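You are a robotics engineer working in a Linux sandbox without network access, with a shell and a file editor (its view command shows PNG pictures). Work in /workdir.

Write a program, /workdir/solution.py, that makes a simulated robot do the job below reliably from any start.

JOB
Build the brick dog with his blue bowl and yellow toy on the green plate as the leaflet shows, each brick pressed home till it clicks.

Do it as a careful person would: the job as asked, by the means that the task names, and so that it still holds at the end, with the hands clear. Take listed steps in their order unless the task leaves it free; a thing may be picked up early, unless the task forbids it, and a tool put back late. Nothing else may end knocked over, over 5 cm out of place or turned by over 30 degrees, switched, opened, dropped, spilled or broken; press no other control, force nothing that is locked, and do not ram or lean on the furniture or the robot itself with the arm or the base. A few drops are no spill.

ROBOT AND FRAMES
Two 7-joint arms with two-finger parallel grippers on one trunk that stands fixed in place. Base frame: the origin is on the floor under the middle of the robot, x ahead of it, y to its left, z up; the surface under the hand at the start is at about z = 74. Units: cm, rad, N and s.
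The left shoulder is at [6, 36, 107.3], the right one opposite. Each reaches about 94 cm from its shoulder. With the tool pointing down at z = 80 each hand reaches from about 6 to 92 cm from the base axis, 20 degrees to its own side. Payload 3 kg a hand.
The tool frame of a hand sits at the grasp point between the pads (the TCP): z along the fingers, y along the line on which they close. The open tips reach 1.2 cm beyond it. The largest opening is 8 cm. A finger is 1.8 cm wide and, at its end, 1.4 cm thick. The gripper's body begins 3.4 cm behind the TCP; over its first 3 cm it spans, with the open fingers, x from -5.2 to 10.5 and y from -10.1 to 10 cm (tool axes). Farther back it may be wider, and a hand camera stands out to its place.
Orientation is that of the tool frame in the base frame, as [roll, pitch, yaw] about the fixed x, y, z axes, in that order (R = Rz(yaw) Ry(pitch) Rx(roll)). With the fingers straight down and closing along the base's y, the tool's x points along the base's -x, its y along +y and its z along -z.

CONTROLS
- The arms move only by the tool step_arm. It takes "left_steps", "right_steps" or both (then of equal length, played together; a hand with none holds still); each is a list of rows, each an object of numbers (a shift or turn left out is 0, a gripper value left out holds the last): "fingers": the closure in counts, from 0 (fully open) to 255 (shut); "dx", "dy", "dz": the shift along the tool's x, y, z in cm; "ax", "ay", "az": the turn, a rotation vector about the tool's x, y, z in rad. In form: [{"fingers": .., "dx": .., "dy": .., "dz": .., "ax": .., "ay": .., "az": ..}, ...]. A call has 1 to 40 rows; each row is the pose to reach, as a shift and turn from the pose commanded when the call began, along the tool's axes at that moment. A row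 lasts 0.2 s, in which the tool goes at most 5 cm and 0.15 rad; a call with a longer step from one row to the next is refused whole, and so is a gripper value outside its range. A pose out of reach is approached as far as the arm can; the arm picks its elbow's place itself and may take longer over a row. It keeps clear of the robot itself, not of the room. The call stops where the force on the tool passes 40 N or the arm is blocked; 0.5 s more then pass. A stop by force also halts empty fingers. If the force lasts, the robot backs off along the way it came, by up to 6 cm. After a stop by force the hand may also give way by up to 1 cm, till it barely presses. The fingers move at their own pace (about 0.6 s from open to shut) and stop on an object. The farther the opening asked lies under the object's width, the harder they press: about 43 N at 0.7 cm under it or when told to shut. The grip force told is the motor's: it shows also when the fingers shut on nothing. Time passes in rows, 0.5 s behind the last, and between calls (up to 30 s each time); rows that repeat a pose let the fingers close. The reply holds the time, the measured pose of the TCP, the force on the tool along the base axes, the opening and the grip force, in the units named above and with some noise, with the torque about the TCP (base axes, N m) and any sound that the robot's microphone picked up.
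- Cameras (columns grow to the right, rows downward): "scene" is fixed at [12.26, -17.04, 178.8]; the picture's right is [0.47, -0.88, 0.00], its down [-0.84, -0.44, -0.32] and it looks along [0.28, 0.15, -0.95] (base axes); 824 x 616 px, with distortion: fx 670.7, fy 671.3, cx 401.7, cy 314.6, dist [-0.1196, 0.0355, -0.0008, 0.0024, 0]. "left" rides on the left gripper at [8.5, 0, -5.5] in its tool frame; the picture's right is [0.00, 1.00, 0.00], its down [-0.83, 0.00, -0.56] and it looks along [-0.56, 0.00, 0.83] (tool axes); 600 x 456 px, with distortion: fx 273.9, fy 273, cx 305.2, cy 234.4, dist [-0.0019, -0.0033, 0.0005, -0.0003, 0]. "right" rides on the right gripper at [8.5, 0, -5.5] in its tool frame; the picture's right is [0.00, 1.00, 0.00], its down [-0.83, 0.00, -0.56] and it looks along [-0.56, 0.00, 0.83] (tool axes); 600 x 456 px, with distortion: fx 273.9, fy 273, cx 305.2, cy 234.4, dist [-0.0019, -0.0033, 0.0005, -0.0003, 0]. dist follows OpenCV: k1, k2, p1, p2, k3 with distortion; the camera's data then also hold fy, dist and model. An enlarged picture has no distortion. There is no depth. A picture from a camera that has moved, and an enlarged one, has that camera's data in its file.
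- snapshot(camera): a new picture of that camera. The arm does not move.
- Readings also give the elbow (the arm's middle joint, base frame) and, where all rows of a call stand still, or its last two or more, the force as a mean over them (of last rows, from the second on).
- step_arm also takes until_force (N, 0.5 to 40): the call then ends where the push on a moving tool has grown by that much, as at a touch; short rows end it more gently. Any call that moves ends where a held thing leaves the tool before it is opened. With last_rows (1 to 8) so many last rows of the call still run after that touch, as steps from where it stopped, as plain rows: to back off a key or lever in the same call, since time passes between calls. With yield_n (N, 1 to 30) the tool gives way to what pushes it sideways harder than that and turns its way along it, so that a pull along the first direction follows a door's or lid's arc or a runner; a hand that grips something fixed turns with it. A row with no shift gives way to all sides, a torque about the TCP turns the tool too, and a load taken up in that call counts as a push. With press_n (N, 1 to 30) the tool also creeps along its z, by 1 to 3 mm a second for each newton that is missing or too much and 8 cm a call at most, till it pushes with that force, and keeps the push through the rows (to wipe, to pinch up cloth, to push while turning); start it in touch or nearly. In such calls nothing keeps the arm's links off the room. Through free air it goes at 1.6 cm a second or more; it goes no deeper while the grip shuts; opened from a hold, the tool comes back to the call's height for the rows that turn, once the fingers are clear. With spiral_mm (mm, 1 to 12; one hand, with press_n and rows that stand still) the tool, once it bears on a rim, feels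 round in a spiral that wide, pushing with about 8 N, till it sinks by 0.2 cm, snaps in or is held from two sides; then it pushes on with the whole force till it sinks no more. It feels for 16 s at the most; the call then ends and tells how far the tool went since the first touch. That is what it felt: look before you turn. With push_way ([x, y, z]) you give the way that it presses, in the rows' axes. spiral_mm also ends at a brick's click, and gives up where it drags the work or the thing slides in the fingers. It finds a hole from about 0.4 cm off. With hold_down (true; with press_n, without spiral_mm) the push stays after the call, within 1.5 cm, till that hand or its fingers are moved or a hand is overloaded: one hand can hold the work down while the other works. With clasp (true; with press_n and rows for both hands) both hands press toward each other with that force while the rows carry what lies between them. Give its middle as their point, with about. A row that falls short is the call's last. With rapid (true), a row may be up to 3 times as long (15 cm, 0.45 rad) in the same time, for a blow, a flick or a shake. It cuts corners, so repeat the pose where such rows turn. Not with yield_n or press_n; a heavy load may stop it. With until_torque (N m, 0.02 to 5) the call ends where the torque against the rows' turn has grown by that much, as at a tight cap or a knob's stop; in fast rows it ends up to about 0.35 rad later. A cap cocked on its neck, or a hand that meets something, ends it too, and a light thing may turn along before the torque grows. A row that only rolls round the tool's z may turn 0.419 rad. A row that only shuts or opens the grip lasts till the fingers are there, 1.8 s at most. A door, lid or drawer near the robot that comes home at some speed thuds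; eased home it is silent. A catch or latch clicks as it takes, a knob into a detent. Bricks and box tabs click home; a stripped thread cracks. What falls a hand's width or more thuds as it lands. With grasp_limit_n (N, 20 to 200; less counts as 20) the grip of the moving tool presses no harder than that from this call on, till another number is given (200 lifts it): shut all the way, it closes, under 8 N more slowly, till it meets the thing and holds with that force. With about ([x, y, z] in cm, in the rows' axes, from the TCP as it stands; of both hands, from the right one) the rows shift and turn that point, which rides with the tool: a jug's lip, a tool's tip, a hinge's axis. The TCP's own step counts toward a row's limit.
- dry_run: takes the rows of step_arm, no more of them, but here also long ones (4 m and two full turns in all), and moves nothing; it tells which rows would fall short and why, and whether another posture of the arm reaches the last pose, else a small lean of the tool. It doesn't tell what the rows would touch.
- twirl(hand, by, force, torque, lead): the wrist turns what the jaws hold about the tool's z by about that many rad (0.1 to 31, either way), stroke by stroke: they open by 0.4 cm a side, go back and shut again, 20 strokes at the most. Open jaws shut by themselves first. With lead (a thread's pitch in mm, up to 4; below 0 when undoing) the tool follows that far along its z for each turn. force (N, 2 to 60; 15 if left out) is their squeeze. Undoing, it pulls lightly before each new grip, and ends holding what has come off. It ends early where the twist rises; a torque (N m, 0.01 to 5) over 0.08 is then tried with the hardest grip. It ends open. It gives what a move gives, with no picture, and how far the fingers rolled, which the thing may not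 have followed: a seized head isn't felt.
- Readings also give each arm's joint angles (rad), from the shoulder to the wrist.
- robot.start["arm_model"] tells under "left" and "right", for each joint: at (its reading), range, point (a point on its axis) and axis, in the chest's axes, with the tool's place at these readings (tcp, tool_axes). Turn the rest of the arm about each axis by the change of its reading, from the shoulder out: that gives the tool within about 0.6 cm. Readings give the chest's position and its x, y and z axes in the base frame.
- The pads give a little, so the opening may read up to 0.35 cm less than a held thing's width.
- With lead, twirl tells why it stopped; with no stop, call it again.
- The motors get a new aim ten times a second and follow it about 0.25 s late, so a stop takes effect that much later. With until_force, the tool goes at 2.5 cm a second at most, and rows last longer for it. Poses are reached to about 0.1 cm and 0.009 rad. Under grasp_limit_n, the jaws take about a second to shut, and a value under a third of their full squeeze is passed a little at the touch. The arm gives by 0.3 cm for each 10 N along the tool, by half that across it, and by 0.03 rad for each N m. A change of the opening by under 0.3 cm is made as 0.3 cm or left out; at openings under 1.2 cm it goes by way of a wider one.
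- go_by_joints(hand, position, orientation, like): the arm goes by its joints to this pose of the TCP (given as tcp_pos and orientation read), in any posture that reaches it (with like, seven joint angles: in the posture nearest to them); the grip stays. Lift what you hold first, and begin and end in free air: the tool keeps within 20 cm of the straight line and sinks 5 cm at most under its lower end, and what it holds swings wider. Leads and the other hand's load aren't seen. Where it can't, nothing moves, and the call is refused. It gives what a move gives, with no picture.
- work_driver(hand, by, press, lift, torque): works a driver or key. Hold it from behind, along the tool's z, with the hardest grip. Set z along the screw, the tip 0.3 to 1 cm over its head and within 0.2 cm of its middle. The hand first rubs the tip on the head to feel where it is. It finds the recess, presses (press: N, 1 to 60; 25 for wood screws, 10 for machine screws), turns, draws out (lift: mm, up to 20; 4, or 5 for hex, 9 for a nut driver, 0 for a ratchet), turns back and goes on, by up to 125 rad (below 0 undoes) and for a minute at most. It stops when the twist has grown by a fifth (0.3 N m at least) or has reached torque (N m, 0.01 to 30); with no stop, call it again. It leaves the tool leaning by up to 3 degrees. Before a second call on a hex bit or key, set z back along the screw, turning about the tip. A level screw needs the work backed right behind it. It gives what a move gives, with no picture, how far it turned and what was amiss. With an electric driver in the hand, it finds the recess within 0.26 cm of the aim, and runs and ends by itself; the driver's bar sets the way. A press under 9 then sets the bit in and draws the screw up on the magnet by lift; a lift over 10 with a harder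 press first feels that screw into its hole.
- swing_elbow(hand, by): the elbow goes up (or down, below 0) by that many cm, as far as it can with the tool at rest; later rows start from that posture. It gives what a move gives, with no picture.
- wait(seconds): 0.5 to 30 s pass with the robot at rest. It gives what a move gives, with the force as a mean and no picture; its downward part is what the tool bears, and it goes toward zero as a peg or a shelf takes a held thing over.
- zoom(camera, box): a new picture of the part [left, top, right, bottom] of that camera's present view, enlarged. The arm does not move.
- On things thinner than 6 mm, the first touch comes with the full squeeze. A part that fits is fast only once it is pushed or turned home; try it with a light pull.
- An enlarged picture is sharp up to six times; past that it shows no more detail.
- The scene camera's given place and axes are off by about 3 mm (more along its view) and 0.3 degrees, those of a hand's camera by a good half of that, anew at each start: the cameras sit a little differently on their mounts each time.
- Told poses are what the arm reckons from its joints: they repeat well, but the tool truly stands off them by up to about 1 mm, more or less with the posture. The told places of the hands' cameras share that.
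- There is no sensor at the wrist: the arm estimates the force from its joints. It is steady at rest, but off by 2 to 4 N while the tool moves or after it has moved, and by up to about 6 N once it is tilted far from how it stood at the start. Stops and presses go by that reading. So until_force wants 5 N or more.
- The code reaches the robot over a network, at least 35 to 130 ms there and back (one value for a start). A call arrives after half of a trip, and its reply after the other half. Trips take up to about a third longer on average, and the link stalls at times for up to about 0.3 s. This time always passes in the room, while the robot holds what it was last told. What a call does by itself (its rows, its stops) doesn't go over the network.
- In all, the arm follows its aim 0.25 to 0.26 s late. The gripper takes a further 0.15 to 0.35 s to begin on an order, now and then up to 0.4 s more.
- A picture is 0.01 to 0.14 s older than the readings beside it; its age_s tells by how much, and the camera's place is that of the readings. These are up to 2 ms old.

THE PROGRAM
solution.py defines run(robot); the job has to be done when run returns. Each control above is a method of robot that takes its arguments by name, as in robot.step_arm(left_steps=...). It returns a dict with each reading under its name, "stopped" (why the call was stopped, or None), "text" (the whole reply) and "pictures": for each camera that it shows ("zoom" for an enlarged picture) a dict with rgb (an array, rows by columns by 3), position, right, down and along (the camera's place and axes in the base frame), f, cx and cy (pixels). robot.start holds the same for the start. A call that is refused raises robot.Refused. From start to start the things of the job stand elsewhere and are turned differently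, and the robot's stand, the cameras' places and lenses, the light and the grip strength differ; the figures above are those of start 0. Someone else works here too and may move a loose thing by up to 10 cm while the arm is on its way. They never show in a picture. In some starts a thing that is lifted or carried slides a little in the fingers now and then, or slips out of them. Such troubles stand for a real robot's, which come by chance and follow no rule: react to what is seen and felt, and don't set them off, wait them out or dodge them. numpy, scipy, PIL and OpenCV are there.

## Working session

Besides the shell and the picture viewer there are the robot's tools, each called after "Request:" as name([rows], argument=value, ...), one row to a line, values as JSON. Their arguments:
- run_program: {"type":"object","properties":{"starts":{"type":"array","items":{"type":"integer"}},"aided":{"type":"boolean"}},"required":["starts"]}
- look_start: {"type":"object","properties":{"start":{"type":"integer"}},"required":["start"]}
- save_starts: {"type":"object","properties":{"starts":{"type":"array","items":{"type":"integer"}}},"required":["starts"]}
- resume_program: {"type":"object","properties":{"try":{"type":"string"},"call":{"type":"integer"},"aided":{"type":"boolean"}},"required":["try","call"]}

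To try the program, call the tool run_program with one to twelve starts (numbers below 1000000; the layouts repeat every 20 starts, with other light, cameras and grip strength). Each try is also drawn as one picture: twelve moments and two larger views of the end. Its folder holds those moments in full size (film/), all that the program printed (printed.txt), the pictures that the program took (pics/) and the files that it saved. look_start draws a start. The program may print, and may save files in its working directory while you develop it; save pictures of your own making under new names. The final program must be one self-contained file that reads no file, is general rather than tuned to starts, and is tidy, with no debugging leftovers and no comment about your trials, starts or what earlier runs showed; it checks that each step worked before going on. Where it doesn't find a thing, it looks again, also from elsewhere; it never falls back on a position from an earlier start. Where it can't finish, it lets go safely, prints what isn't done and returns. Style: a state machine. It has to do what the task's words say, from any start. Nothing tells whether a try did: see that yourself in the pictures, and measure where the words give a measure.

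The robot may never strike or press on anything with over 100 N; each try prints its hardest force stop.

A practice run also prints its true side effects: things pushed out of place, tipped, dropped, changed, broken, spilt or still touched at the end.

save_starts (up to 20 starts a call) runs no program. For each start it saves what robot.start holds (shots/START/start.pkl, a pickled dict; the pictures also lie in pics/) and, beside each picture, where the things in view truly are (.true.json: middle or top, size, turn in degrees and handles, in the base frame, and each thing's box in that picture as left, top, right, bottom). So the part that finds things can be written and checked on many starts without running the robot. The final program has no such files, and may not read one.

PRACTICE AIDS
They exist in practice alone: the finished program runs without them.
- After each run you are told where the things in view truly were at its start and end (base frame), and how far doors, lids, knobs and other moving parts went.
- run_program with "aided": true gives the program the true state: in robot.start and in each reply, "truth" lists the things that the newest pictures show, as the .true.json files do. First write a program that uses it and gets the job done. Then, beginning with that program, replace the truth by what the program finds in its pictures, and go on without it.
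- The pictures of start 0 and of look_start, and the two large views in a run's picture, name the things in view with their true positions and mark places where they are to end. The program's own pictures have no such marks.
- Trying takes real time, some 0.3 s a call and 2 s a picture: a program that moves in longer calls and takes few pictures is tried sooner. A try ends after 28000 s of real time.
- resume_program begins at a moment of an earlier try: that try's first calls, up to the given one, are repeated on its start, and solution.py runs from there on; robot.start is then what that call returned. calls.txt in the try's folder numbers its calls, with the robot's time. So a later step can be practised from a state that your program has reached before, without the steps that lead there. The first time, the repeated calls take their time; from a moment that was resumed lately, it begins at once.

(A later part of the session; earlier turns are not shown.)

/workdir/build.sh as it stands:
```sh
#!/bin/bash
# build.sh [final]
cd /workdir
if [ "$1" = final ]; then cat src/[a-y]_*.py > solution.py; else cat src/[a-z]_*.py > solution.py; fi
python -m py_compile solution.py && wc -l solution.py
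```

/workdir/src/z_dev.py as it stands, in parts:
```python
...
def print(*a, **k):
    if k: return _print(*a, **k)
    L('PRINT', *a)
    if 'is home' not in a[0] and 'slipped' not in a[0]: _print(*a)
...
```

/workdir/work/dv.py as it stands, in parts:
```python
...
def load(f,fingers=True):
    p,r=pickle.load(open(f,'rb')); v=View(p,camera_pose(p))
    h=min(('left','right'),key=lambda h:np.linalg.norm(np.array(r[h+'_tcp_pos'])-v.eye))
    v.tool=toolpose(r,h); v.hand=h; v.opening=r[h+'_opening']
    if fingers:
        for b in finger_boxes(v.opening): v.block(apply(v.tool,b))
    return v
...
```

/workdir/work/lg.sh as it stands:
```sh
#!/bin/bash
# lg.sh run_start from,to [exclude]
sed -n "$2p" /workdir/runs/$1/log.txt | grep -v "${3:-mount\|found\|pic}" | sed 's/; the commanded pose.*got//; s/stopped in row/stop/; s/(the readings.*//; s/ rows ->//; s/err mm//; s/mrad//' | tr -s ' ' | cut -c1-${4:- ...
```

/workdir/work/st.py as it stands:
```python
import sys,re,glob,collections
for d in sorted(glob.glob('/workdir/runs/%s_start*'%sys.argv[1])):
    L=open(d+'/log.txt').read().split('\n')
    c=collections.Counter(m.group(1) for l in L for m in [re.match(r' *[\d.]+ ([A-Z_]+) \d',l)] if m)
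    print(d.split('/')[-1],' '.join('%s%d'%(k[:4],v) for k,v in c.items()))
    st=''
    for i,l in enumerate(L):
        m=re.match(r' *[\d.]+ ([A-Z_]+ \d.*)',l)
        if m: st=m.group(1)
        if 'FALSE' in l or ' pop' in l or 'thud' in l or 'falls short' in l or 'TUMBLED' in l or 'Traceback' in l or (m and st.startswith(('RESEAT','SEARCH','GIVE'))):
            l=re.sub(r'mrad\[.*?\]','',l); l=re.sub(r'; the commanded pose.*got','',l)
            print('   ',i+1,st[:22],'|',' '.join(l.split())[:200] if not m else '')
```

```bash
cd /workdir; python work/st.py 026 | cut -c1-330 | head -70; grep -n "^ *[0-9.]* [A-Z_]* [0-9]" runs/026_start8/log.txt | awk '{printf "%s%s%s ", $1, substr($3,1,4), $4}' | cut -c1-3000
```

```text
026_start1 SURV4 CHOO31 APPR25 GRAS16 CARR9 RECO5 SCAN3 ALIG5 PRES5 RESE1 FIRM1 VERI5 PRIN5 SEAR16 GIVE1
    101 SCAN 0 white 2x2 brick | 53.9 + white 2x2 brick [36.37 -22.29 74.88 y80.6] 0.96 TUMBLED up[-0. -0. 1.]
    109 APPROACH 0 white 2x2 b | 59.0 + white 2x2 brick [36.45 -22.41 74.81 y80.8] 0.97 TUMBLED up[-0. 0. 1.]
    147 RESEAT 0 white 2x2 bri | 
    270 RECOVER 2 yellow 2x2 b | 166.0 + yellow 2x2 brick [44.86 -17.58 74.93 y51.3] 0.91 TUMBLED up[-0. 0.01 1. ]
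    288 RECOVER 2 yellow 2x2 b | 176.7 + yellow 2x2 brick [44.83 -17.55 74.92 y51.4] 0.88 TUMBLED up[-0. 0.01 1. ]
    297 APPROACH 2 yellow 2x2  | 189.5 + yellow 2x2 brick [45.04 -17.46 75.10 y51.5] 0.94 TUMBLED up[-0. -0. 1.]
    461 RECOVER 5 brown 2x8 pl | 309.7 + brown 1x2 brick [35.97 -32.79 74.78 y46.9] 0.59 TUMBLED up[0.63 0.78 0. ]
    462 RECOVER 5 brown 2x8 pl | 309.7 + brown 1x2 brick [38.09 -28.83 74.78 y146.2] 0.53 TUMBLED up[ 0.75 -0.66 -0. ]
    464 RECOVER 5 brown 2x8 pl | 309.7 + brown 2x8 plate [39.94 -27.75 75.00 y49.8] 0.89 TUMBLED up[ 0.07 -0.2 0.98]
    468 SEARCH 5 brown 2x8 pla | 
    472 SEARCH 5 brown 2x8 pla | 329.1 + orange 2x2 plate [36.97 -31.49 75.05 y50.7] 0.53 TUMBLED up[ 0. 0. -1.]
    475 SEARCH 5 brown 2x8 pla | 329.1 + brown 2x8 plate [40.01 -27.82 74.99 y49.8] 0.84 TUMBLED up[ 0.07 -0.2 0.98]
    477 SEARCH 5 brown 2x8 pla | 
    483 SEARCH 5 brown 2x8 pla | 
    487 SEARCH 5 brown 2x8 pla | 354.8 + orange 2x2 plate [36.97 -31.48 75.03 y50.7] 0.56 TUMBLED up[ 0. -0. -1.]
    490 SEARCH 5 brown 2x8 pla | 354.8 + brown 2x8 plate [38.31 -33.44 80.44 y-127.7] 0.70 TUMBLED up[-0.76 0.63 0.11]
    497 APPROACH 5 brown 2x8 p | 369.6 + brown 2x2 brick [38.76 -32.01 75.58 y-130.1] 0.66 TUMBLED up[-0.76 0.64 0. ]
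    500 SEARCH 5 brown 2x8 pla | 
    506 SEARCH 5 brown 2x8 pla | 
    512 SEARCH 5 brown 2x8 pla | 
    516 SEARCH 5 brown 2x8 pla | 394.1 + brown 2x2 brick [36.97 -31.88 76.32 y50.6] 0.57 TUMBLED up[-0. -0. -1.]
    520 SEARCH 5 brown 2x8 pla | 
    527 SCAN 5 brown 2x8 plate | 410.9 + brown 2x8 plate [40.34 -20.83 83.31 y-45.8] 0.51 TUMBLED up[ 0.69 -0.65 0.33]
    538 SEARCH 5 brown 2x8 pla | 
    600 SEARCH 5 brown 2x8 pla | 
    609 SEARCH 5 brown 2x8 pla | 
    618 SCAN 5 brown 2x8 plate | 486.3 + brown 2x8 plate [39.96 -27.48 76.09 y48.1] 0.61 TUMBLED up[ 0.28 -0.2 -0.94]
    620 SEARCH 5 brown 2x8 pla | 
    625 SEARCH 5 brown 2x8 pla | 505.0 + orange 2x2 plate [36.95 -31.50 75.06 y50.7] 0.51 TUMBLED up[ 0. 0. -1.]
    628 SEARCH 5 brown 2x8 pla | 505.0 + brown 2x8 plate [39.90 -27.77 74.66 y51.2] 0.69 TUMBLED up[ 0.13 -0.14 0.98]
    630 SEARCH 5 brown 2x8 pla | 
    636 SEARCH 5 brown 2x8 pla | 521.5 + brown 2x8 plate [39.07 -32.65 79.66 y-126.4] 0.65 TUMBLED up[-0.76 0.63 0.15]
    643 APPROACH 5 brown 2x8 p | 532.9 + brown 2x2 brick [36.87 -31.75 76.32 y50.0] 0.57 TUMBLED up[-0. 0. -1.]
    646 APPROACH 5 brown 2x8 p | 532.9 + brown 2x8 plate [40.02 -27.83 75.03 y49.6] 0.87 TUMBLED up[ 0.07 -0.2 0.98]
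    648 SEARCH 5 brown 2x8 pla | 
    654 SEARCH 5 brown 2x8 pla | 
    660 SEARCH 5 brown 2x8 pla | 
    697 SURVEY 5 brown 2x8 pla | 566.4 + brown 2x4 brick [37.89 -29.91 76.32 y51.6] 0.53 TUMBLED up[ 0. 0. -1.]
    723 APPROACH 5 brown 2x8 p | 591.4 + brown 2x4 brick [38.34 -29.71 77.37 y-135.2] 0.67 TUMBLED up[-0.57 0.57 -0.58]
    737 APPROACH 5 brown 2x8 p | 617.0 + brown 2x4 brick [39.42 -26.49 75.58 y47.2] 0.68 TUMBLED up[ 0.65 -0.62 0.43]
    739 SEARCH 5 brown 2x8 pla | 
    770 SURVEY 5 brown 2x8 pla | 645.0 + brown 2x4 brick [37.71 -30.27 76.32 y48.2] 0.53 TUMBLED up[-0. 0. -1.]
    786 APPROACH 5 brown 2x8 p | 661.0 + brown 2x4 brick [38.42 -29.73 77.39 y-135.1] 0.66 TUMBLED up[-0.57 0.58 -0.58]
    800 APPROACH 5 brown 2x8 p | 689.1 + brown 2x4 brick [38.56 -29.45 77.56 y-133.1] 0.67 TUMBLED up[-0.59 0.58 -0.56]
    814 APPROACH 5 brown 2x8 p | 710.3 + brown 2x4 brick [38.50 -29.22 78.11 y-133.1] 0.71 TUMBLED up[-0.61 0.6 -0.52]
    827 APPROACH 5 brown 2x8 p | 728.4 + brown 2x4 brick [38.45 -29.25 77.81 y-130.6] 0.65 TUMBLED up[-0.59 0.58 -0.57]
    841 APPROACH 5 brown 2x8 p | 749.4 + brown 2x4 brick [38.43 -29.26 78.11 y-133.4] 0.71 TUMBLED up[-0.6 0.59 -0.53]
    848 APPROACH 5 brown 2x8 p | 766.0 + brown 2x2 brick [38.26 -32.10 75.58 y56.1] 0.50 TUMBLED up[-0.83 0.56 -0. ]
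    849 APPROACH 5 brown 2x8 p | 766.0 + brown 1x2 brick [38.13 -28.90 75.58 y-130.8] 0.57 TUMBLED up[ 0.76 -0.65 0. ]
    853 APPROACH 5 brown 2x8 p | 766.0 + brown 2x4 brick [40.04 -32.14 78.13 y145.6] 0.72 TUMBLED up[-0.74 0.58 0.34]
    858 APPROACH 5 brown 2x8 p | 799.3 + brown 2x2 brick [36.67 -30.89 76.32 y52.5] 0.52 TUMBLED up[-0. 0. -1.]
    863 APPROACH 5 brown 2x8 p | 799.3 + brown 2x4 brick [35.80 -28.84 77.97 y-30.3] 0.59 TUMBLED up[ 0.71 -0.65 0.28]
    875 APPROACH 5 brown 2x8 p | 830.8 + brown 2x2 brick [38.23 -32.16 75.56 y53.5] 0.57 TUMBLED up[-0.8 0.6 0. ]
    876 APPROACH 5 brown 2x8 p | 830.8 + brown 1x2 brick [38.49 -28.58 75.58 y-146.4] 0.54 TUMBLED up[ 0.55 -0.83 -0. ]
    880 APPROACH 5 brown 2x8 p | 830.8 + brown 2x2 brick [38.24 -32.15 75.57 y53.6] 0.56 TUMBLED up[-0.8 0.59 -0. ]
    881 APPROACH 5 brown 2x8 p | 830.8 + orange 2x2 plate [39.23 -29.73 75.58 y49.5] 0.52 TUMBLED up[ 0.76 -0.65 0. ]
    885 APPROACH 5 brown 2x8 p | 830.8 + brown 2x4 brick [40.86 -31.33 78.55 y-128.7] 0.75 TUMBLED up[-0.74 0.58 0.33]
    890 APPROACH 5 brown 2x8 p | 857.7 + brown 2x2 brick [36.81 -30.84 76.32 y52.9] 0.51 TUMBLED up[-0. 0. -1.]
    895 APPROACH 5 brown 2x8 p | 857.7 + brown 2x4 brick [39.90 -26.27 75.30 y47.3] 0.58 TUMBLED up[ 0.25 -0.21 0.95]
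    901 APPROACH 5 brown 2x8 p | 877.8 + brown 2x2 brick [37.03 -31.52 76.33 y48.0] 0.51 TUMBLED up[-0. -0. -1.]
    906 APPROACH 5 brown 2x8 p | 877.8 + brown 2x4 brick [37.83 -28.22 78.24 y177.6] 0.62 TUMBLED up[ 0.77 -0.63 -0.05]
    914 GIVE_UP 5 brown 2x8 pl | 
026_start10 SURV1 CHOO40 APPR37 GRAS37 CARR42 ALIG17 PRES17 VERI17 PRIN17 RECO9 SCAN1 HAND6 SET_11 SEAR2 FINI1
    155 SCAN 1 white 2x2 brick | 75.1 + white 2x2 brick [61.34 -15.75 75.03 y58.0] 0.94 TUMBLED up[-0. 0. 1.]
    163 APPROACH 1 white 2x2 b | 79.5 + white 2x2 brick [61.46 -15.87 74.97 y58.0] 0.97 TUMBLED up[ 0. -0. 1.]
    230 RECOVER 2 yellow 2x2 b | 122.3 + yellow 2x2 brick [54.04 -5.06 76.26 y54.7] 0.90 TUMBLED up[ 0. -0. -1.]
    241 APPROACH 2 yellow 2x2  | 129.7 + yellow 2x2 brick [54.01 -5.15 76.31 y54.0] 0.76 TUMBLED up[ 0. -0. -1.]
    519 RECOVER 6 brown 2x4 br | 339.4 + brown 2x4 brick [53.06 -18.10 76.34 y102.1] 0.68 TUMBLED up[-0. -0. -1.]
    529 APPROACH 6 brown 2x4 b | 352.4 + brown 2x4 brick [53.14 -18.06 76.31 y102.0] 0.81 TUMBLED up[ 0. -0. -1.]
1:SURV0 2:l14 3:r9 4:picv001_0_SURVEY 5:picv002_0_SURVEY 6:l11 7:r11 8:picv003_0_SURVEY 9:picv004_0_SURVEY 10:mode[41.54 11:mode[41.55 12:foun('[41.55 13:picv005_0_SURVEY 14:mode[41.39 15:mode[42.09 16:mode[42.09 17:foun('[42.09 18:picv006_0_SURVEY_z 19:mode[42.16 20:mode[42.16 21:foun('[42.16 22:picv007_0_SURVEY 23:+lump 24:picv008_0_SURVEY_z 25:+black 26:picv009_0_SURVEY_z 27:+black 28:picv010_0_SURVEY_z 29:+brown 30:picv011_0_SURVEY_z 31:+beige 32:picv012_0_SURVEY_z 33:+brown 34:picv013_0_SURVEY_z 35:+orange 36:picv014_0_SURVEY_z 37:+yellow 38:picv015_0_SURVEY_z 39:+brown 40:picv016_0_SURVEY_z 41:+brown 42:+lump 43:picv017_0_SURVEY_z 44:+black 45:picv018_0_SURVEY 46:picv019_0_SURVEY_z 47:+brown 48:picv020_0_SURVEY_z 49:+black 50:+lump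 51:picv021_0_SURVEY_z 52:+white 53:picv022_0_SURVEY_z 54:+white 55:picv023_0_SURVEY_z 56:+white 57:picv024_0_SURVEY_z 58:+red 59:picv025_0_SURVEY_z 60:+black 61:+brown 62:picv026_0_SURVEY_z 63:+white 64:picv027_0_SURVEY_z 65:+black 66:l11 67:picv028_0_SURVEY 68:picv029_0_SURVEY_z 69:+black 70:r11 71:picv030_0_SURVEY 72:picv031_0_SURVEY_z 73:+blue 74:thinCounter({'white 75:CHOO0 76:planright 77:APPR0 78:r11 79:picv032_0_APPROACH 80:picv033_0_APPROACH_z 81:+white 82:GRAS0 83:r3 84:r7 85:r1 86:r4 87:picv034_0_GRASP_z 88:loadmm[-0.5 89:moun[ 90:CARR0 91:r10 92:picv035_0_CARRY 93:mode[42.18 94:mode[42.18 95:foun('[42.18 96:moun[ 97:ALIG0 98:picv036_0_ALIGN_z 99:loadmm[0.1 100:moun[ 101:r4 102:r5 103:picv037_0_ALIGN_z 104:loadmm[-0.1 105:moun[ 106:picv038_0_ALIGN 107:mode[42.13 108:PRES0 109:r3 110:r3 111:r11 112:r4 113:r2 114:r1 115:r4 116:VERI0 117:picv039_0_VERIFY 118:mode[42.15 119:PRIN1 120:mode[42.15 121:foun('[42.15 122:CHOO1 123:planright 124:APPR1 125:r11 126:picv040_1_APPROACH 127:picv041_1_APPROACH_z 128:+white 129:GRAS1 130:r3 131:r7 132:r1 133:r4 134:picv042_1_GRASP_z 135:loadmm[-0. 136:moun[ 137:CARR1 138:r9 139:picv043_1_CARRY 140:mode[42.12 141:foun('[42.12 142:moun[ 143:ALIG1 144:picv044_1_ALIGN_z 145:loadmm[-0. 146:moun[ 147:r4 148:r5 149:picv045_1_ALIGN_z 150:loadmm[-0.1 151:moun[ 152:picv046_1_ALIGN 153:mode[42.09 154:PRES1 155:r3 156:r3 157:r11 158:r4 159:r2 160:r2 161:r1 162:r4 163:VERI1 164:picv047_1_VERIFY 165:mode[42.07 166:PRIN2 167:mode[42.07 168:foun('[42.07 169:CHOO2 170:planright 171:APPR2 172:r12 173:picv048_2_APPROACH 174:picv049_2_APPROACH_z 175:+black 176:picv050_2_APPROACH_z 177:+yellow 178:GRAS2 179:r3 180:r7 181:r1 182:r4 183:picv051_2_GRASP_z 184:loadmm[-0. 185:moun[ 186:CARR2 187:r7 188:picv052_2_CARRY 189:mode[41.89 190:foun('[41.89 191:moun[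 192:ALIG2 193:picv053_2_ALIGN_z 194:loadmm[-0.1 195:moun[ 203:PRES2 213:VERI2 216:PRIN3 219:CHOO3 221:APPR3 226:GRAS3 232:APPR3 238:CHOO3 240:APPR3 245:GRAS3 253:CARR3 258:RECO3 264:CHOO3 266:APPR3 272:GRAS3 279:CARR3 280:HAND3 296:CARR3 303:ALIG3 314:PRES3 322:VERI3 325:PRIN4 328:CHOO4 330:APPR4 335:GRAS4 343:CARR4 348:RECO4 354:CHOO4 356:APPR4 362:GRAS4 370:CARR4 376:ALIG4 387:PRES4 396:VERI4 399:PRIN5 402:CHOO5 404:APPR5 409:GRAS5 417:CARTraceback (most recent call last):
  File "/workdir/work/st.py", line 12, in <module>
    print('   ',i+1,st[:22],'|',' '.join(l.split())[:200] if not m else '')
    ~~~~~^^^^^^^^^^^^^^^^^^^^^^^^^^^^^^^^^^^^^^^^^^^^^^^^^^^^^^^^^^^^^^^^^^
BrokenPipeError: [Errno 32] Broken pipe
```

```bash
cd /workdir; grep -n "FALSE\|short\|found" runs/026_start8/log.txt | sed 's/; the commanded pose.*got//; s/ rows ->//' | tr -s ' ' | awk '/found/{k=$4" "$5; if (substr($4,4,4)!=last) print $1,$4,$5,$6,$7,$9,$11; last=substr($4,4,4); next}{print substr($0,1,210)}' | head -70
```

```text
12: ('[41.55 -13.02 73.95 y-91.7]', 0.99 197')
17: ('[42.09 -13.64 74.03 y-91.8]', 0.99 193')
21: ('[42.16 -13.55 73.96 y-91.8]', 0.99 190')
168: ('[42.07 -13.38 73.97 y-91.2]', 0.97 185')
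190: ('[41.89 -13.46 73.95 y-91.2]', 0.91 180')
218: ('[41.97 -13.53 74.00 y-91.2]', 0.90 194')
301: ('[42.22 -13.40 73.99 y-91.3]', 0.93 97')
327: ('[42.06 -13.16 73.97 y-91.0]', 0.95 104')
374: ('[42.21 -13.31 74.00 y-90.8]', 0.96 195')
401: ('[42.15 -13.51 74.04 y-90.5]', 0.98 202')
421: ('[42.07 -13.40 74.03 y-90.3]', 0.93 139')
456: 301.1 dry run: falls short
477: ('[41.98 -13.16 74.00 y-90.7]', 0.95 112')
513: 344.0 dry run: falls short
522: 347.9 dry run: falls short
526: 354.7 r 25 [ 33.93 -32.88 82.86] h105 err mm[ 0.1 -0.1 0. ] mrad[ 4 -2 208] F [-1.1, -1.1, 0.1] o 4.77 stopped in row 4 (right hand): the arm was blocked (arm near the robot's body); the commanded pose is 
530: 355.6 r 14 [ 36. -54. 108.] h-0 err mm[ 20.6 211.2 251.4] mrad[ 3 -3 -1625] F [-1.2, -0.9, 0.1] o 4.77 FALSE 
531: 361.0 l 24 [ 33.93 -32.88 82.86] h-75 err mm[93.5 29.4 0.7] mrad[ 8 -28 -14] F [-2.7, 27.0, 4.8] o 4.79 FALSE 
535: 361.8 r 14 [ 36. -54. 108.] h-0 err mm[ 21.1 204.9 251.9] mrad[ -19 -19 -1612] F [-0.2, -23.6, -2.5] o 4.77 FALSE 
536: 362.7 l 13 [ 33.93 -32.88 82.86] h-165 err mm[ 28.9 -93.6 0.6] mrad[ -17 -33 -1585] F [-1.8, 26.6, 4.5] o 4.79 FALSE 
540: 363.6 r 13 [ 36. -54. 108.] h-0 err mm[ 21. 204.9 251.9] mrad[ -19 -19 -1612] F [-0.2, -23.7, -2.4] o 4.77 FALSE 
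541: 364.4 l 13 [ 33.93 -32.88 82.86] h15 err mm[-28.9 93.6 0.6] mrad[ 33 -17 1556] F [-1.9, 26.8, 4.7] o 4.79 FALSE 
545: 365.3 r 13 [ 36. -54. 108.] h-0 err mm[ 21. 204.9 251.9] mrad[ -19 -19 -1612] F [-0.2, -23.7, -2.6] o 4.77 FALSE 
546: 366.1 l 25 [ 33.93 -32.88 82.86] h105 err mm[-93.6 -28.9 0.6] mrad[ 50 16 3127] F [-1.9, 26.8, 4.6] o 4.79 FALSE 
550: 370.8 l 22 [ 36. 54. 108.] h-0 err mm[ 0.8 -51.4 -1.8] mrad[-27 -4 81] F [2.3, -1.2, -1.3] o 4.79 FALSE 
551: 371.6 r 15 [ 33.93 -32.88 82.86] h-165 err mm[ 0.1 -0. 0. ] mrad[ 3 3 1777] F [-0.7, -0.3, 1.5] o 4.77 FALSE 
556: 373.7 r 3 [ 33.99 -33.09 82.83] h105 err mm[-2.2 -0.2 -0.3] mrad[ 4 0 207] F [-0.6, -0.2, 1.7] o 4.77 FALSE 
560: 374.6 r 12 [ 34.19 -32.81 82.82] h15 err mm[ 2.5 0. -0.4] mrad[ 4 -3 -1364] F [-0.6, -0.2, 1.7] o 4.77 FALSE 
564: 375.4 r 23 [ 34. -33.13 82.82] h-75 err mm[ 2.7 0.2 -0.4] mrad[ 1 -7 -2935] F [-0.6, -0.3, 1.8] o 4.77 FALSE 
568: 376.3 r 14 [ 36. -54. 108.] h-0 err mm[ 20.5 211.3 251.4] mrad[ 4 -4 -1626] F [-0.7, -0.3, 1.7] o 4.77 FALSE 
569: 381.8 l 24 [ 33.87 -32.66 82.83] h-75 err mm[92.1 29. 2.3] mrad[ 6 -23 -16] F [-1.1, 24.2, 4.6] o 4.79 FALSE 
573: 382.6 r 14 [ 36. -54. 108.] h-0 err mm[ 21.3 205.8 251.8] mrad[ -17 -19 -1612] F [-0.7, -23.1, -2.1] o 4.77 FALSE 
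574: 383.4 l 25 [ 33.86 -32.62 82.82] h105 err mm[-91.8 -28.9 2. ] mrad[ 41 13 3126] F [-1.3, 24.6, 4.0] o 4.79 FALSE 
578: 388.1 l 22 [ 36. 54. 108.] h-0 err mm[ 0.3 -50.5 -0.6] mrad[-25 -3 84] F [0.7, -0.5, -0.5] o 4.79 FALSE 
599: 407.9 r 7 [ 41.41 -31.15 75.82] h-45 err mm[-0.5 -0.4 -0.2] mrad[ 3 -5 -4] F [0.7, -0.5, 4.3] o 3.09 stopped in row 7 (right hand): the force on the tool changed by as much as was asked FALSE until
622: ('[42.00 -13.35 74.04 y-90.6]', 0.92 217')
669: ('[41.98 -13.33 74.01 y-90.5]', 0.91 167')
706: 472.7 dry run: falls short
715: 476.8 dry run: falls short
724: 483.9 dry run: falls short
772: ('[42.02 -13.41 73.99 y-90.0]', 0.92 188')
819: ('[41.96 -13.51 73.96 y-90.0]', 0.91 208')
839: ('[42.00 -13.51 73.99 y-90.1]', 0.93 128')
1046: ('[42.14 -13.55 74.01 y-90.2]', 0.92 134')
1121: 777.7 l 11 [ 42.18 -13.66 91. ] h0 err mm[-0.7 27.2 -0.2] mrad[ 2 1 770] F [0.1, 0.9, 2.2] o 4.79 FALSE 
1145: 794.1 l 6 [ 42.05 -13.53 91. ] h-2 err mm[ 5.8 25.5 -0.1] mrad[ 0 -2 -230] F [0.9, 1.4, 0.2] o 3.79 FALSE 
1161: 805.0 l 15 [ 42. -13.7 91. ] h-2 err mm[ 3.2 26.4 0.2] mrad[ 1 3 838] F [2.4, 1.0, 1.6] o 5.1 FALSE 
1192: ('[35.69 -9.09 74.05 y-108.5]', 0.70 187')
1217: None     
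1229: ('[35.49 -9.31 74.00 y-108.5]', 0.84 221')
1392: None     
1417: ('[35.45 -9.26 74.00 y-108.4]', 0.83 205')
1505: None     
1517:1005.9 -9.31 74.01 y-108.5]', 'agree area 
1520:1005.9 -9.30 74.00 y-108.4]', 'agree area 
1524:1005.9 -9.26 73.97 y-108.4]', 'agree area 
1565:1030.0 l 17 [48.33 32.25 74. ] h90 err mm[ 10.1 0.5 -10.9] mrad[-1 -2 2] F [1.3, 2.6, 1.2] o 1.48 stopped in row 16 (left hand): the force on the tool changed by as much as was asked FALSE until
```

```bash
cd /workdir; work/lg.sh 026_start8 449,460 "mount\|found\|pic" 230; echo ...; work/lg.sh 026_start8 503,535 "mount\|found\|pic" 330; echo ...; work/lg.sh 026_start8 576,603 "mount\|found\|pic" 200; head -c 600 runs/026_start8/calls.txt; ls runs/026_start8 | grep -v "^v[0-9]"
```

```text
 298.4 plan right brown 2x4 brick cost 0.1 ready True cpu 0.0
 298.4 APPROACH 6 brown 2x4 brick
 301.1 r 7 [ 30.71 -20.36 82.86] h48 [ 0.6 -0.2 0.3] [-2 0 4] F [0.6, 0.0, 2.1] o 4.77 
 301.1 + brown 2x4 brick [30.73 -20.14 74.01 y47.7] 0.93 
 301.1 GRASP 6 brown 2x4 brick
 301.1 dry run: falls short
 301.1 CHOOSE 6 brown 2x4 brick
 301.1 plan left brown 2x4 brick cost 0.4 ready True cpu 0.0
 301.1 APPROACH 6 brown 2x4 brick
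 305.6 r 13 [ 36. -54. 108.] h-0 [-1.1 0.5 -1.2] [ 2 2 -2] F [-1.4, -1.4, 1.6] o 4.77 
...
 335.8 CHOOSE 7 white 2x2 brick
 335.8 plan right white 2x2 brick cost 1.1 ready True cpu 0.0
 335.8 APPROACH 7 white 2x2 brick
 340.6 l 18 [ 36. 54. 108.] h-0 [ 2. -0.2 -0.2] [4 2 0] F [0.3, -0.6, -0.3] o 4.09 
 344.0 r 12 [ 33.99 -32.42 82.86] h15 [0.7 0. 0.8] [-4 0 1] F [0.8, -0.6, -0.1] o 4.77 
 344.0 + white 2x2 brick [34.00 -32.70 74.02 y15.0] 0.97 
 344.0 GRASP 7 white 2x2 brick
 344.0 dry run: falls short
 344.0 CHOOSE 7 white 2x2 brick
 344.0 plan right white 2x2 brick cost 1.0 ready True cpu 0.0
 344.0 APPROACH 7 white 2x2 brick
 347.9 r 13 [ 34. -32.7 82.86] h-75 [ 0.1 0.1 -0.1] [2 0 2] F [0.1, -0.9, 2.6] o 4.77 
 347.9 + white 2x2 brick [33.93 -32.88 74.03 y15.0] 0.98 
 347.9 GRASP 7 white 2x2 brick
 347.9 dry run: falls short
 347.9 CHOOSE 7 white 2x2 brick
 347.9 plan right white 2x2 brick cost 1.4 ready True cpu 0.0
 347.9 APPROACH 7 white 2x2 brick
 354.7 r 25 [ 33.93 -32.88 82.86] h105 [ 0.1 -0.1 0. ] [ 4 -2 208] F [-1.1, -1.1, 0.1] o 4.77 stop 4 (right hand): the arm was blocked (arm near the robot's body); the commanded pose is now the measured one FALSE 
 354.7 CHOOSE 7 white 2x2 brick
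 354.7 plan left white 2x2 brick cost 3.5 ready True cpu 0.0
 354.7 APPROACH 7 white 2x2 brick
 355.6 r 14 [ 36. -54. 108.] h-0 [ 20.6 211.2 251.4] [ 3 -3 -1625] F [-1.2, -0.9, 0.1] o 4.77 FALSE 
 361.0 l 24 [ 33.93 -32.88 82.86] h-75 [93.5 29.4 0.7] [ 8 -28 -14] F [-2.7, 27.0, 4.8] o 4.79 FALSE 
 361.0 CHOOSE 7 white 2x2 brick
 361.0 plan left white 2x2 brick cost 3.4 ready True cpu 0.0
 361.0 APPROACH 7 white 2x2 brick
 361.8 r 14 [ 36. -54. 108.] h-0 [ 21.1 204.9 251.9] [ -19 -19 -1612] F [-0.2, -23.6, -2.5] o 4.77 FALSE 
...
 383.4 plan right white 2x2 brick cost 13.8 ready False cpu 0.1
 383.4 APPROACH 7 white 2x2 brick
 388.1 l 22 [ 36. 54. 108.] h-0 [ 0.3 -50.5 -0.6] [-25 -3 84] F [0.7, -0.5, -0.5] o 4.79 FALSE 
 389.4 r 3 [ 33.86 -32.62 82.82] h105 [-5.6 -2. -0.8] [ -3 21 -16] F [-0.3, -2.2, 1.3] o 4.77 
 389.4 + white 2x2 brick [33.84 -32.62 74.04 y15.2] 0.96 
 389.4 GRASP 7 white 2x2 brick
 391.4 l 3 [ 36. 54. 108.] h-0 [-0.9 -0.3 -1. ] [-2 3 1] F [-0.4, 0.1, 1.0] o 4.79 
 393.3 r 6 [ 33.77 -32.36 78.82] h105 [-0.6 -0.5 -0.2] [ 1 16 -6] F [-1.8, -0.8, 1.7] o 4.77 
 395.3 r 7 [ 33.77 -32.36 75.82] h105 [0.4 0.1 0.3] [ 1 16 -6] F [-1.5, -0.8, -0.1] o 4.77 until
 396.9 r 1 [ 33.77 -32.38 75.81] h105 [0.2 0.1 0.3] [ 1 13 -5] F [-1.5, -0.8, -0.1] o 3.09 
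 398.3 r 4 [ 33.77 -32.36 79.82] h105 [-0.7 0.6 -0.4] [-2 11 -6] F [-1.4, -1.4, 1.1] o 3.09 
 398.3 load mm[0.5 0. 0.1] [ 0 -1 1] sup 0.90 in hand [-0.33 0. 1.8 ]
 398.3 CARRY 7 white 2x2 brick
 398.3 SET_DOWN 7 white 2x2 brick
 404.0 r 21 [ 41.4 -31.15 80.77] h-45 [ 0.5 0.4 -0.2] [ 3 -4 -4] F [0.3, 0.6, 0.4] o 3.09 
 404.0 load mm[-0. -0.1 0.1] [0 0 1] sup 0.89 in hand [-0.33 -0.01 1.79]
 405.6 r 2 [ 41.41 -31.15 78.57] h-45 [-0.4 -0.2 0.1] [ 3 -5 -4] F [-1.4, -1.9, 1.6] o 3.09 
 407.9 r 7 [ 41.41 -31.15 75.82] h-45 [-0.5 -0.4 -0.2] [ 3 -5 -4] F [0.7, -0.5, 4.3] o 3.09 stop 7 (right hand): the force on the tool changed by as much as was asked FALSE until
 407.9 + white 2x2 brick [41.26 -31.08 74.00 y-44.7] 1.00 
 408.9 r 1 [ 41.42 -31.22 75.82] h-45 [0.8 1. 0.3] [0 0 0] F [0.6, -0.6, 2.5] o 4.8 
 410.3 r 4 [ 41.43 -31.12 82.81] h-45 [-0.3 -0.6 -0.1] [0 0 0] F [-0.6, -1.7, 0.7] o 4.8 
 410.3 CHOOSE 7 white 2x2 brick
1 3.4 s step_arm
2 5.8 s step_arm
3 5.9 s snapshot
4 6.1 s snapshot
5 8.9 s step_arm
6 11.7 s step_arm
7 11.8 s snapshot
8 12.0 s snapshot
9 12.5 s snapshot
10 12.8 s zoom
11 13.1 s snapshot
12 13.4 s zoom
13 13.9 s zoom
14 14.5 s zoom
15 15.3 s zoom
16 15.8 s zoom
17 16.6 s zoom
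18 17.0 s zoom
19 17.4 s zoom
20 18.7 s zoom
21 19.4 s zoom
22 19.9 s snapshot
23 20.2 s zoom
24 21.3 s zoom
25 21.8 s zoom
26 22.3 s zoom
27 22.7 s zoom
28 23.1 s zoom
29 23.4 s zoom
30 24.2 s zoom
31 24.6 s zoom
32 27.8 s step_arm
33 27.9 s snapshot
34 28.1 s zoom
35 31.2 s step_arm
36 31.3 s snapshot
37 31.5 s zoomcalls.txt
film
film.png
log.txt
pics
printed.txt
solution.py
```

```bash
cd /workdir; work/lg.sh 026_start8 1088,1195 "mount\|found\|pic\|model\|lump" 200; grep -c "falls short" runs/01[46]_start*/log.txt | grep -v ":0"; grep -n "33.9.* -32.[0-9]* 7[45]" runs/016_start8/log.txt | head -3 | cut -c1-150
```

```text
 745.0 CARRY 14 black 1x2 plate
 747.9 r 11 [41.42 -7.86 86.37] h122 [0. 0.2 0.2] [ 0 -4 7] F [-0.7, 0.2, 1.6] o 3.09 
 747.9 DROP black 1x2 plate at [-3.5 0.2 12.4] speed 4
 751.2 r 1 [ 42.96 -11.54 86.37] h122 [0.2 0.1 0.1] [6 0 1] F [-1.0, 0.4, 0.4] o 0.0 
 751.2 PRINT The black 1x2 plate has slipped out of the fingers.
 751.2 RECOVER 14 black 1x2 plate
 752.8 r 5 [ 42.96 -11.55 92. ] h122 [-0.3 -0.1 -0.1] [6 0 1] F [-3.1, -1.2, 1.8] o 0.0 
 752.8 SCAN 14 black 1x2 plate
 757.1 r 17 [ 42.12 -13.57 91. ] h0 [-0.2 0.2 -0.3] [ 0 -3 -1] F [-0.5, 0.0, 0.7] o 0.0 
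 757.1 fallen? black 1x2 plate floors [79.7 80.3] ('[41.35 -8.65 82.00 y-64.6]', 'up[-0.73 -0.36 -0.58]', '0.61')
 757.1 + black 1x2 plate [41.35 -8.65 82.00 y-64.6] 0.61 TUMBLED up[-0.73 -0.36 -0.58] 
 757.1 CHOOSE 14 black 1x2 plate
 757.1 plan right black 1x2 plate cost 36.4 ready False cpu 0.1
 757.1 APPROACH 14 black 1x2 plate
 762.7 r 9 [40.95 -8.47 89.03] h57 [ 0.1 -0.2 -0.4] [4 3 0] F [0.2, -0.1, 0.7] o 4.12 
 762.7 fallen? black 1x2 plate floors [79.7 80.3] ('[41.90 -8.86 80.00 y105.4]', 'up[-0.15 0.52 0.84]', '0.78')
 762.7 + black 1x2 plate [41.90 -8.86 80.00 y105.4] 0.78 TUMBLED up[-0.15 0.52 0.84] 
 762.7 APPROACH 14 black 1x2 plate
 769.6 r 14 [ 36. -54. 108.] h-0 [ 0.1 -0.7 0.5] [ 2 -2 -5] F [-1.6, -1.0, 0.3] o 4.12 
 773.9 l 18 [42. -9.27 88.54] h-74 [ 0.6 -0.2 0.9] [2 2 4] F [0.6, -0.4, 1.1] o 4.79 
 773.9 RECOVER 14 black 1x2 plate
 775.9 l 4 [41.97 -9.21 92. ] h-75 [-0.8 -0.2 0. ] [2 0 3] F [2.5, 1.3, -0.8] o 4.79 
 775.9 SCAN 14 black 1x2 plate
 777.7 l 11 [ 42.18 -13.66 91. ] h0 [-0.7 27.2 -0.2] [ 2 1 770] F [0.1, 0.9, 2.2] o 4.79 FALSE 
 777.7 fallen? black 1x2 plate floors [79.6 82.1] ('[40.77 -6.77 83.66 y4.7]', 'up[-0. -0.99 0.13]', '0.73')
 777.7 fallen? black 1x2 plate floors [75.1 79.6] ('[45.53 -18.13 76.72 y117.6]', 'up[0.88 0.46 0.09]', '0.56')
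 777.7 + black 1x2 plate [40.77 -6.77 83.66 y4.7] 0.73 TUMBLED up[-0. -0.99 0.13] 
 777.7 CHOOSE 14 black 1x2 plate
 777.7 plan left black 1x2 plate cost 40.1 ready False cpu 0.1
 777.7 APPROACH 14 black 1x2 plate
 784.6 l 7 [40.77 -6.97 91.6 ] h-0 [ 0. 0.3 -0.9] [ 4 -4 -1] F [0.8, 0.6, 1.1] o 2.59 
 784.6 fallen? black 1x2 plate floors [79.6] ('[40.90 -7.23 81.28 y-0.4]', 'up[-0.01 -1. 0.01]', '0.75')
 784.6 + black 1x2 plate [40.90 -7.23 81.28 y-0.4] 0.75 TUMBLED up[-0.01 -1. 0.01] 
 784.6 APPROACH 14 black 1x2 plate
 789.0 l 6 [40.34 -7.54 88.76] h31 [-0.2 0. -0.2] [-2 -2 4] F [1.3, 1.4, 1.3] o 3.79 
 789.0 fallen? black 1x2 plate floors [79.9] None
 789.0 RECOVER 14 black 1x2 plate
 792.5 l 4 [40.34 -7.53 92. ] h31 [0.1 0.1 0.9] [ 0 -2 3] F [1.0, 0.0, 1.1] o 3.79 
 792.5 SCAN 14 black 1x2 plate
 794.1 l 6 [ 42.05 -13.53 91. ] h-2 [ 5.8 25.5 -0.1] [ 0 -2 -230] F [0.9, 1.4, 0.2] o 3.79 FALSE 
 794.1 fallen? black 1x2 plate floors [79.9] ('[41.04 -8.17 81.06 y-90.4]', 'up[-0.07 0.33 -0.94]', '0.56')
 794.1 + black 1x2 plate [41.04 -8.17 81.06 y-90.4] 0.56 TUMBLED up[-0.07 0.33 -0.94] 
 794.1 CHOOSE 14 black 1x2 plate
 794.1 plan left black 1x2 plate cost 28.1 ready False cpu 0.5
 794.1 APPROACH 14 black 1x2 plate
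 800.5 l 17 [41.08 -8.08 88.79] h-106 [-0.9 -0.3 0.1] [ 1 -2 -2] F [0.4, 0.7, 1.7] o 5.1 
 800.5 RECOVER 14 black 1x2 plate
 802.6 l 4 [41.04 -8.14 92. ] h-106 [ 0.3 0.2 -0.1] [ 1 -2 -2] F [0.0, 0.7, 1.2] o 5.1 
 802.6 SCAN 14 black 1x2 plate
 805.0 l 15 [ 42. -13.7 91. ] h-2 [ 3.2 26.4 0.2] [ 1 3 838] F [2.4, 1.0, 1.6] o 5.1 FALSE 
 805.0 fallen? black 1x2 plate floors [79.6 82.1] ('[40.94 -6.68 83.76 y7.0]', 'up[-0. -0.99 0.16]', '0.73')
 805.0 + black 1x2 plate [40.94 -6.68 83.76 y7.0] 0.73 TUMBLED up[-0. -0.99 0.16] 
 805.0 CHOOSE 14 black 1x2 plate
 805.0 plan left black 1x2 plate cost 40.1 ready False cpu 0.1
 805.0 APPROACH 14 black 1x2 plate
 810.1 l 8 [40.94 -6.85 91.69] h-0 [-0.1 0.6 -0.4] [ 2 -2 0] F [0.8, -0.5, -1.0] o 2.59 
 810.1 fallen? black 1x2 plate floors [79.6] ('[41.16 -7.20 81.31 y0.5]', 'up[-0.01 -1. 0.02]', '0.77')
 810.1 + black 1x2 plate [41.16 -7.20 81.31 y0.5] 0.77 TUMBLED up[-0.01 -1. 0.02] 
 810.1 GRASP 14 black 1x2 plate
 817.1 l 19 [41.11 -6.77 88.2 ] h-136 [0.2 0.4 0. ] [-7 0 -1] F [0.5, 0.9, 0.7] o 4.28 
 818.3 l 3 [41.11 -6.77 85.2 ] h-136 [-0.3 -0.2 -0.9] [-5 0 -1] F [-0.1, -0.4, 1.9] o 4.28 
 820.3 l 7 [41.15 -6.81 82.2 ] h-136 [-0. -0.1 0. ] [-7 0 -1] F [0.2, 0.9, 2.2] o 4.28 until
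 821.5 l 1 [41.14 -6.81 82.2 ] h-136 [-0.3 -0. -0.5] [-1 -4 3] F [1.0, 0.5, 2.9] o 2.18 pop, pop 
 822.9 l 4 [41.14 -6.82 83.02] h-136 [ 0.1 0.3 -0. ] [-1 -3 0] F [-0.2, 1.1, -2.0] o 2.18 
 822.9 risen False
 824.4 l 4 [41.14 -6.82 86.22] h-136 [0.4 0.4 0.2] [-1 -3 -2] F [1.6, 1.5, -2.5] o 2.18 
 824.4 load mm[ 1.5 -1.5 2.3] [0 0 0] sup 0.33 in hand [-0.28 0.59 0.92]
 824.4 SET_DOWN 14 black 1x2 plate
 827.2 l 9 [32.28 -0.15 81.25] h180 [-0.4 -0. 0.3] [0 3 2] F [1.7, 1.1, -1.5] o 2.18 pop, pop 
runs/016_start13/log.txt:1
runs/016_start8/log.txt:4
551: 318.0     + white 2x2 brick [33.94 -32.90 74.02 y15.0] 0.98  
```

```bash
cd /workdir; awk '$2>=335 && $2<=356' runs/026_start8/calls.txt | tr '\n' ';'; cat work/mkx.py; cat work/x6.py | head -40; work/lg.sh 016_start8 535,580 "mount\|found\|pic\|model\|lump" 160; python - <<'E'
import pickle,numpy as np
s=pickle.load(open('/workdir/shots/8/start.pkl','rb'))
m=s['arm_model']
print(m.keys())
print(m['right'])
print([k for k in s.keys()])
E
```

```text
277 335.8 s step_arm;278 335.9 s snapshot;279 340.6 s step_arm;280 344.0 s step_arm;281 344.1 s snapshot;282 344.2 s zoom;283 344.7 s dry_run;284 347.9 s step_arm;285 348.0 s snapshot;286 348.2 s zoom;287 348.7 s dry_run;288 353.4 s step_arm;289 354.7 s step_arm;290 355.6 s step_arm;# mkx.py experiment.py run/vNNN[:quarter] ...   -> solution.py = sources + dev + embedded states + experiment
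import sys,glob,pickle,base64,zlib,subprocess
subprocess.run(['/workdir/build.sh'])
states=[pickle.load(open(sorted(glob.glob('/workdir/runs/'+p+'*.pkl'))[0],'rb')) for p in sys.argv[2:]]
def plain(x):
    import numpy as np
    if isinstance(x,np.ndarray): return ('__a',x.tolist(),str(x.dtype))
    if isinstance(x,np.generic): return x.item()
    if isinstance(x,dict): return {k:plain(v) for k,v in x.items()}
    if isinstance(x,(list,tuple)): return type(x)(plain(v) for v in x) if type(x) in (list,tuple) else tuple(plain(v) for v in x)
    return x
blob=base64.b64encode(zlib.compress(pickle.dumps(plain(states)))).decode()
open('/workdir/solution.py','a').write(f'''
import base64 as _b64, zlib as _zl
def _unplain(x):
    if isinstance(x,tuple) and len(x)==3 and isinstance(x[0],str) and x[0]=='__a': return np.array(x[1],x[2])
    if isinstance(x,dict): return {{k:_unplain(v) for k,v in x.items()}}
    if isinstance(x,(list,tuple)): return type(x)(_unplain(v) for v in x)
    return x
_STATES=_unplain(_pk.loads(_zl.decompress(_b64.b64decode("{blob}"))))
def restore(robot):
    robot.start["pictures"] = {{s: robot.snapshot(camera=s)["pictures"][s] for s in SHOULDERS}}
    job=Job(robot); _S["job"]=job; _S["state"]="X"
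    d=min(_STATES,key=lambda d:np.linalg.norm(d["tool"][:3,3]-robot.start[d["side"]+"_tcp_pos"]))
    arm=job.arm=[a for a in job.arms if a.side==d["side"]][0]
    arm.mount=inverse(d["tool"])@d["told"]
    for a in job.arms: a.table_tint=d["tint"]
    arm.load=d["load"] and Load(Kind(*d["load"][0]),d["load"][1])
    R=job.room; R.table,R.leaflet,R.model,R.built=d["table"],d["leaflet"],d["model"],d["built"]
    R.things=[Thing(k and Kind(*k),p,o) for k,p,o in d["things"]]
    job.quarter=d["quarter"]
    return job
'''+open(sys.argv[1]).read())
subprocess.run(['python','-m','py_compile','/workdir/solution.py'])
def run(robot):
    job=Job(robot); _S["job"]=job; _S["state"]="X"; out=open("probe.txt","w",buffering=1)
    for arm in job.arms:
        side=np.sign(arm.shoulder[1])
        across = pose_of(turn=(-side * np.pi / 2, 0, 0))
        arm.travel(hand_pose((36,side*54,108),0),job.room)
    for arm in job.arms:
        side=np.sign(arm.shoulder[1])
        across = pose_of(turn=(-side * np.pi / 2, 0, 0))
        for k in range(-7,9,2):
            h=k*np.pi/8
            give=shifted(across@hand_pose((0,0,0),h),MEETING); st=hanging(arm,give)
            if arm.strain(st)==np.inf: print(arm.side,k,"strain",file=out); continue
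            ok=arm.travel(st,job.room)
            back=moved(give,(0,0,-APART,0,0,0))
            t=robot.dry_run(**{arm.side+"_steps":arm._rows(line(st,back)+[give])})["text"]
            print(arm.side,k,ok,"turn %.1f"%arm.wrist_turn(st),t[:150].replace("\n"," "),file=out)
            if "fall short" not in t:
                ok=arm.play(line(st,back)+line(back,give)+[give])
                print("    ",ok,np.round(offset(give,arm.tool),3),arm.reply[arm.side+"_joint angles"],arm.reply[arm.side+"_elbow"],arm.reply[arm.side+"_wrist_force"],file=out)
                ok=arm.play(line(arm.aim,back)+line(back,st)+[st])
                print("      back",ok,arm.reply[arm.side+"_joint angles"],file=out)
        arm.travel(hand_pose((36,side*54,108),0),job.room)
    print("done")
 306.7 dry run: falls short
 306.7 CHOOSE 7 white 2x2 brick
 306.7 plan right white 2x2 brick cost 1.0 ready True cpu 0.0
 306.7 APPROACH 7 white 2x2 brick
 310.7 r 13 [ 34.03 -32.73 82.85] h105 [-0. -0.2 0.2] [0 2 4] F [-0.6, -1.5, 1.2] o 4.79 
 310.7 + white 2x2 brick [33.86 -32.66 74.03 y15.1] 0.96 
 310.7 GRASP 7 white 2x2 brick
 310.7 dry run: falls short
 310.7 CHOOSE 7 white 2x2 brick
 310.7 plan right white 2x2 brick cost 1.4 ready True cpu 0.0
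 310.7 APPROACH 7 white 2x2 brick
 318.0 r 25 [ 33.86 -32.66 82.85] h-75 [-0.3 0.5 0.2] [ 2 -2 -2] F [-0.4, 0.0, 0.8] o 4.79 
 318.0 + white 2x2 brick [33.94 -32.90 74.02 y15.0] 0.98 
 318.0 GRASP 7 white 2x2 brick
 318.0 dry run: falls short
 318.0 CHOOSE 7 white 2x2 brick
 318.0 plan left white 2x2 brick cost 3.5 ready True cpu 0.0
 318.0 APPROACH 7 white 2x2 brick
 322.1 r 13 [ 36. -54. 108.] h-0 [ 0. -0.9 0.7] [1 0 0] F [-0.6, 0.1, 1.6] o 4.79 
 328.3 l 24 [ 33.94 -32.9 82.85] h-75 [ 0.8 0.3 -0.1] [-2 0 1] F [0.8, 0.5, 0.2] o 4.79 
 328.3 + white 2x2 brick [33.79 -32.44 73.99 y14.8] 0.98 
 328.3 GRASP 7 white 2x2 brick
 330.4 l 3 [ 33.79 -32.44 78.85] h-75 [-0.2 0.5 -0.9] [-2 -2 -2] F [0.7, 0.7, 0.2] o 4.79 
 332.4 l 7 [ 33.79 -32.44 75.85] h-75 [ 0.3 -0.4 0.3] [-2 0 -1] F [0.9, 0.3, 1.2] o 4.79 until
 334.1 l 1 [ 33.78 -32.43 75.84] h-75 [ 0.2 -0.2 0.1] [-1 -2 -1] F [0.9, 0.3, 1.2] o 3.09 
 335.4 l 4 [ 33.79 -32.44 79.85] h-75 [-0.6 -0.1 0.4] [-2 -2 -2] F [0.5, 0.6, 0.0] o 3.09 
 335.4 load mm[ 0.3 0.2 -0. ] [ 0 0 -1] sup 0.88 in hand [-0.03 0.02 1.85]
 335.4 CARRY 7 white 2x2 brick
 337.7 l 7 [ 42.11 -13.27 85.04] h-92 [-0.4 0.3 0.1] [-2 2 -1] F [0.2, 1.0, 1.0] o 3.09 
 337.7 ALIGN 7 white 2x2 brick
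 337.7 load mm[-0. 0. -0.] [ 0 0 -1] sup 0.88 in hand [-0.02 0.02 1.84]
 339.5 l 4 [ 42. -13.35 82.13] h-92 [ 0.4 0.4 -0.2] [-2 1 0] F [1.3, -0.2, 1.0] o 3.09 
dict_keys(['left', 'right'])
{'at': [0.0007, -0.14608, 0.08273, 2.44416, 0.01449, 0.84334, 0.07243], 'range': [[-2.86234, 2.86234], [-1.72788, 1.72788], [-2.86234, 2.86234], [0.10472, 3.03687], [-2.86234, 2.86234], [-0.57596, 3.12414], [-3.64774, 2.07694]], 'point': [[6.0, -36.0, 0.0], [6.0, -36.0, 0.0], [1.4, -36.0, 31.26], [9.54, -35.32, 32.46], [43.6, -32.73, 13.07], [43.6, -32.73, 13.07], [52.37, -32.1, 2.37]], 'axis': [[0.0, 0.0, 1.0], [-0.0007, 1.0, 0.0], [-0.1455, -0.0001, 0.9894], [-0.0825, 0.9965, -0.012], [0.7447, 0.0536, -0.6652], [-0.0729, 0.9973, -0.0012], [-0.0004, -0.0012, -1.0]], 'slides': [False, False, False, False, False, False, False], 'tcp': [52.36, -32.11, -7.63], 'tool_axes': [[-1.0, -0.0005, 0.0004], [-0.0005, 1.0, -0.0012], [-0.0004, -0.0012, -1.0]]}
['stopped', 'text', 't', 'left_tcp_pos', 'left_orientation', 'left_wrist_force', 'left_wrist_torque', 'left_opening', 'left_finger_force', 'left_joint angles', 'left_elbow', 'right_tcp_pos', 'right_orientation', 'right_wrist_force', 'right_wrist_torque', 'right_opening', 'right_finger_force', 'right_joint angles', 'right_elbow', 'chest position', 'chest axes', 'pictures', 'arm_model']
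```

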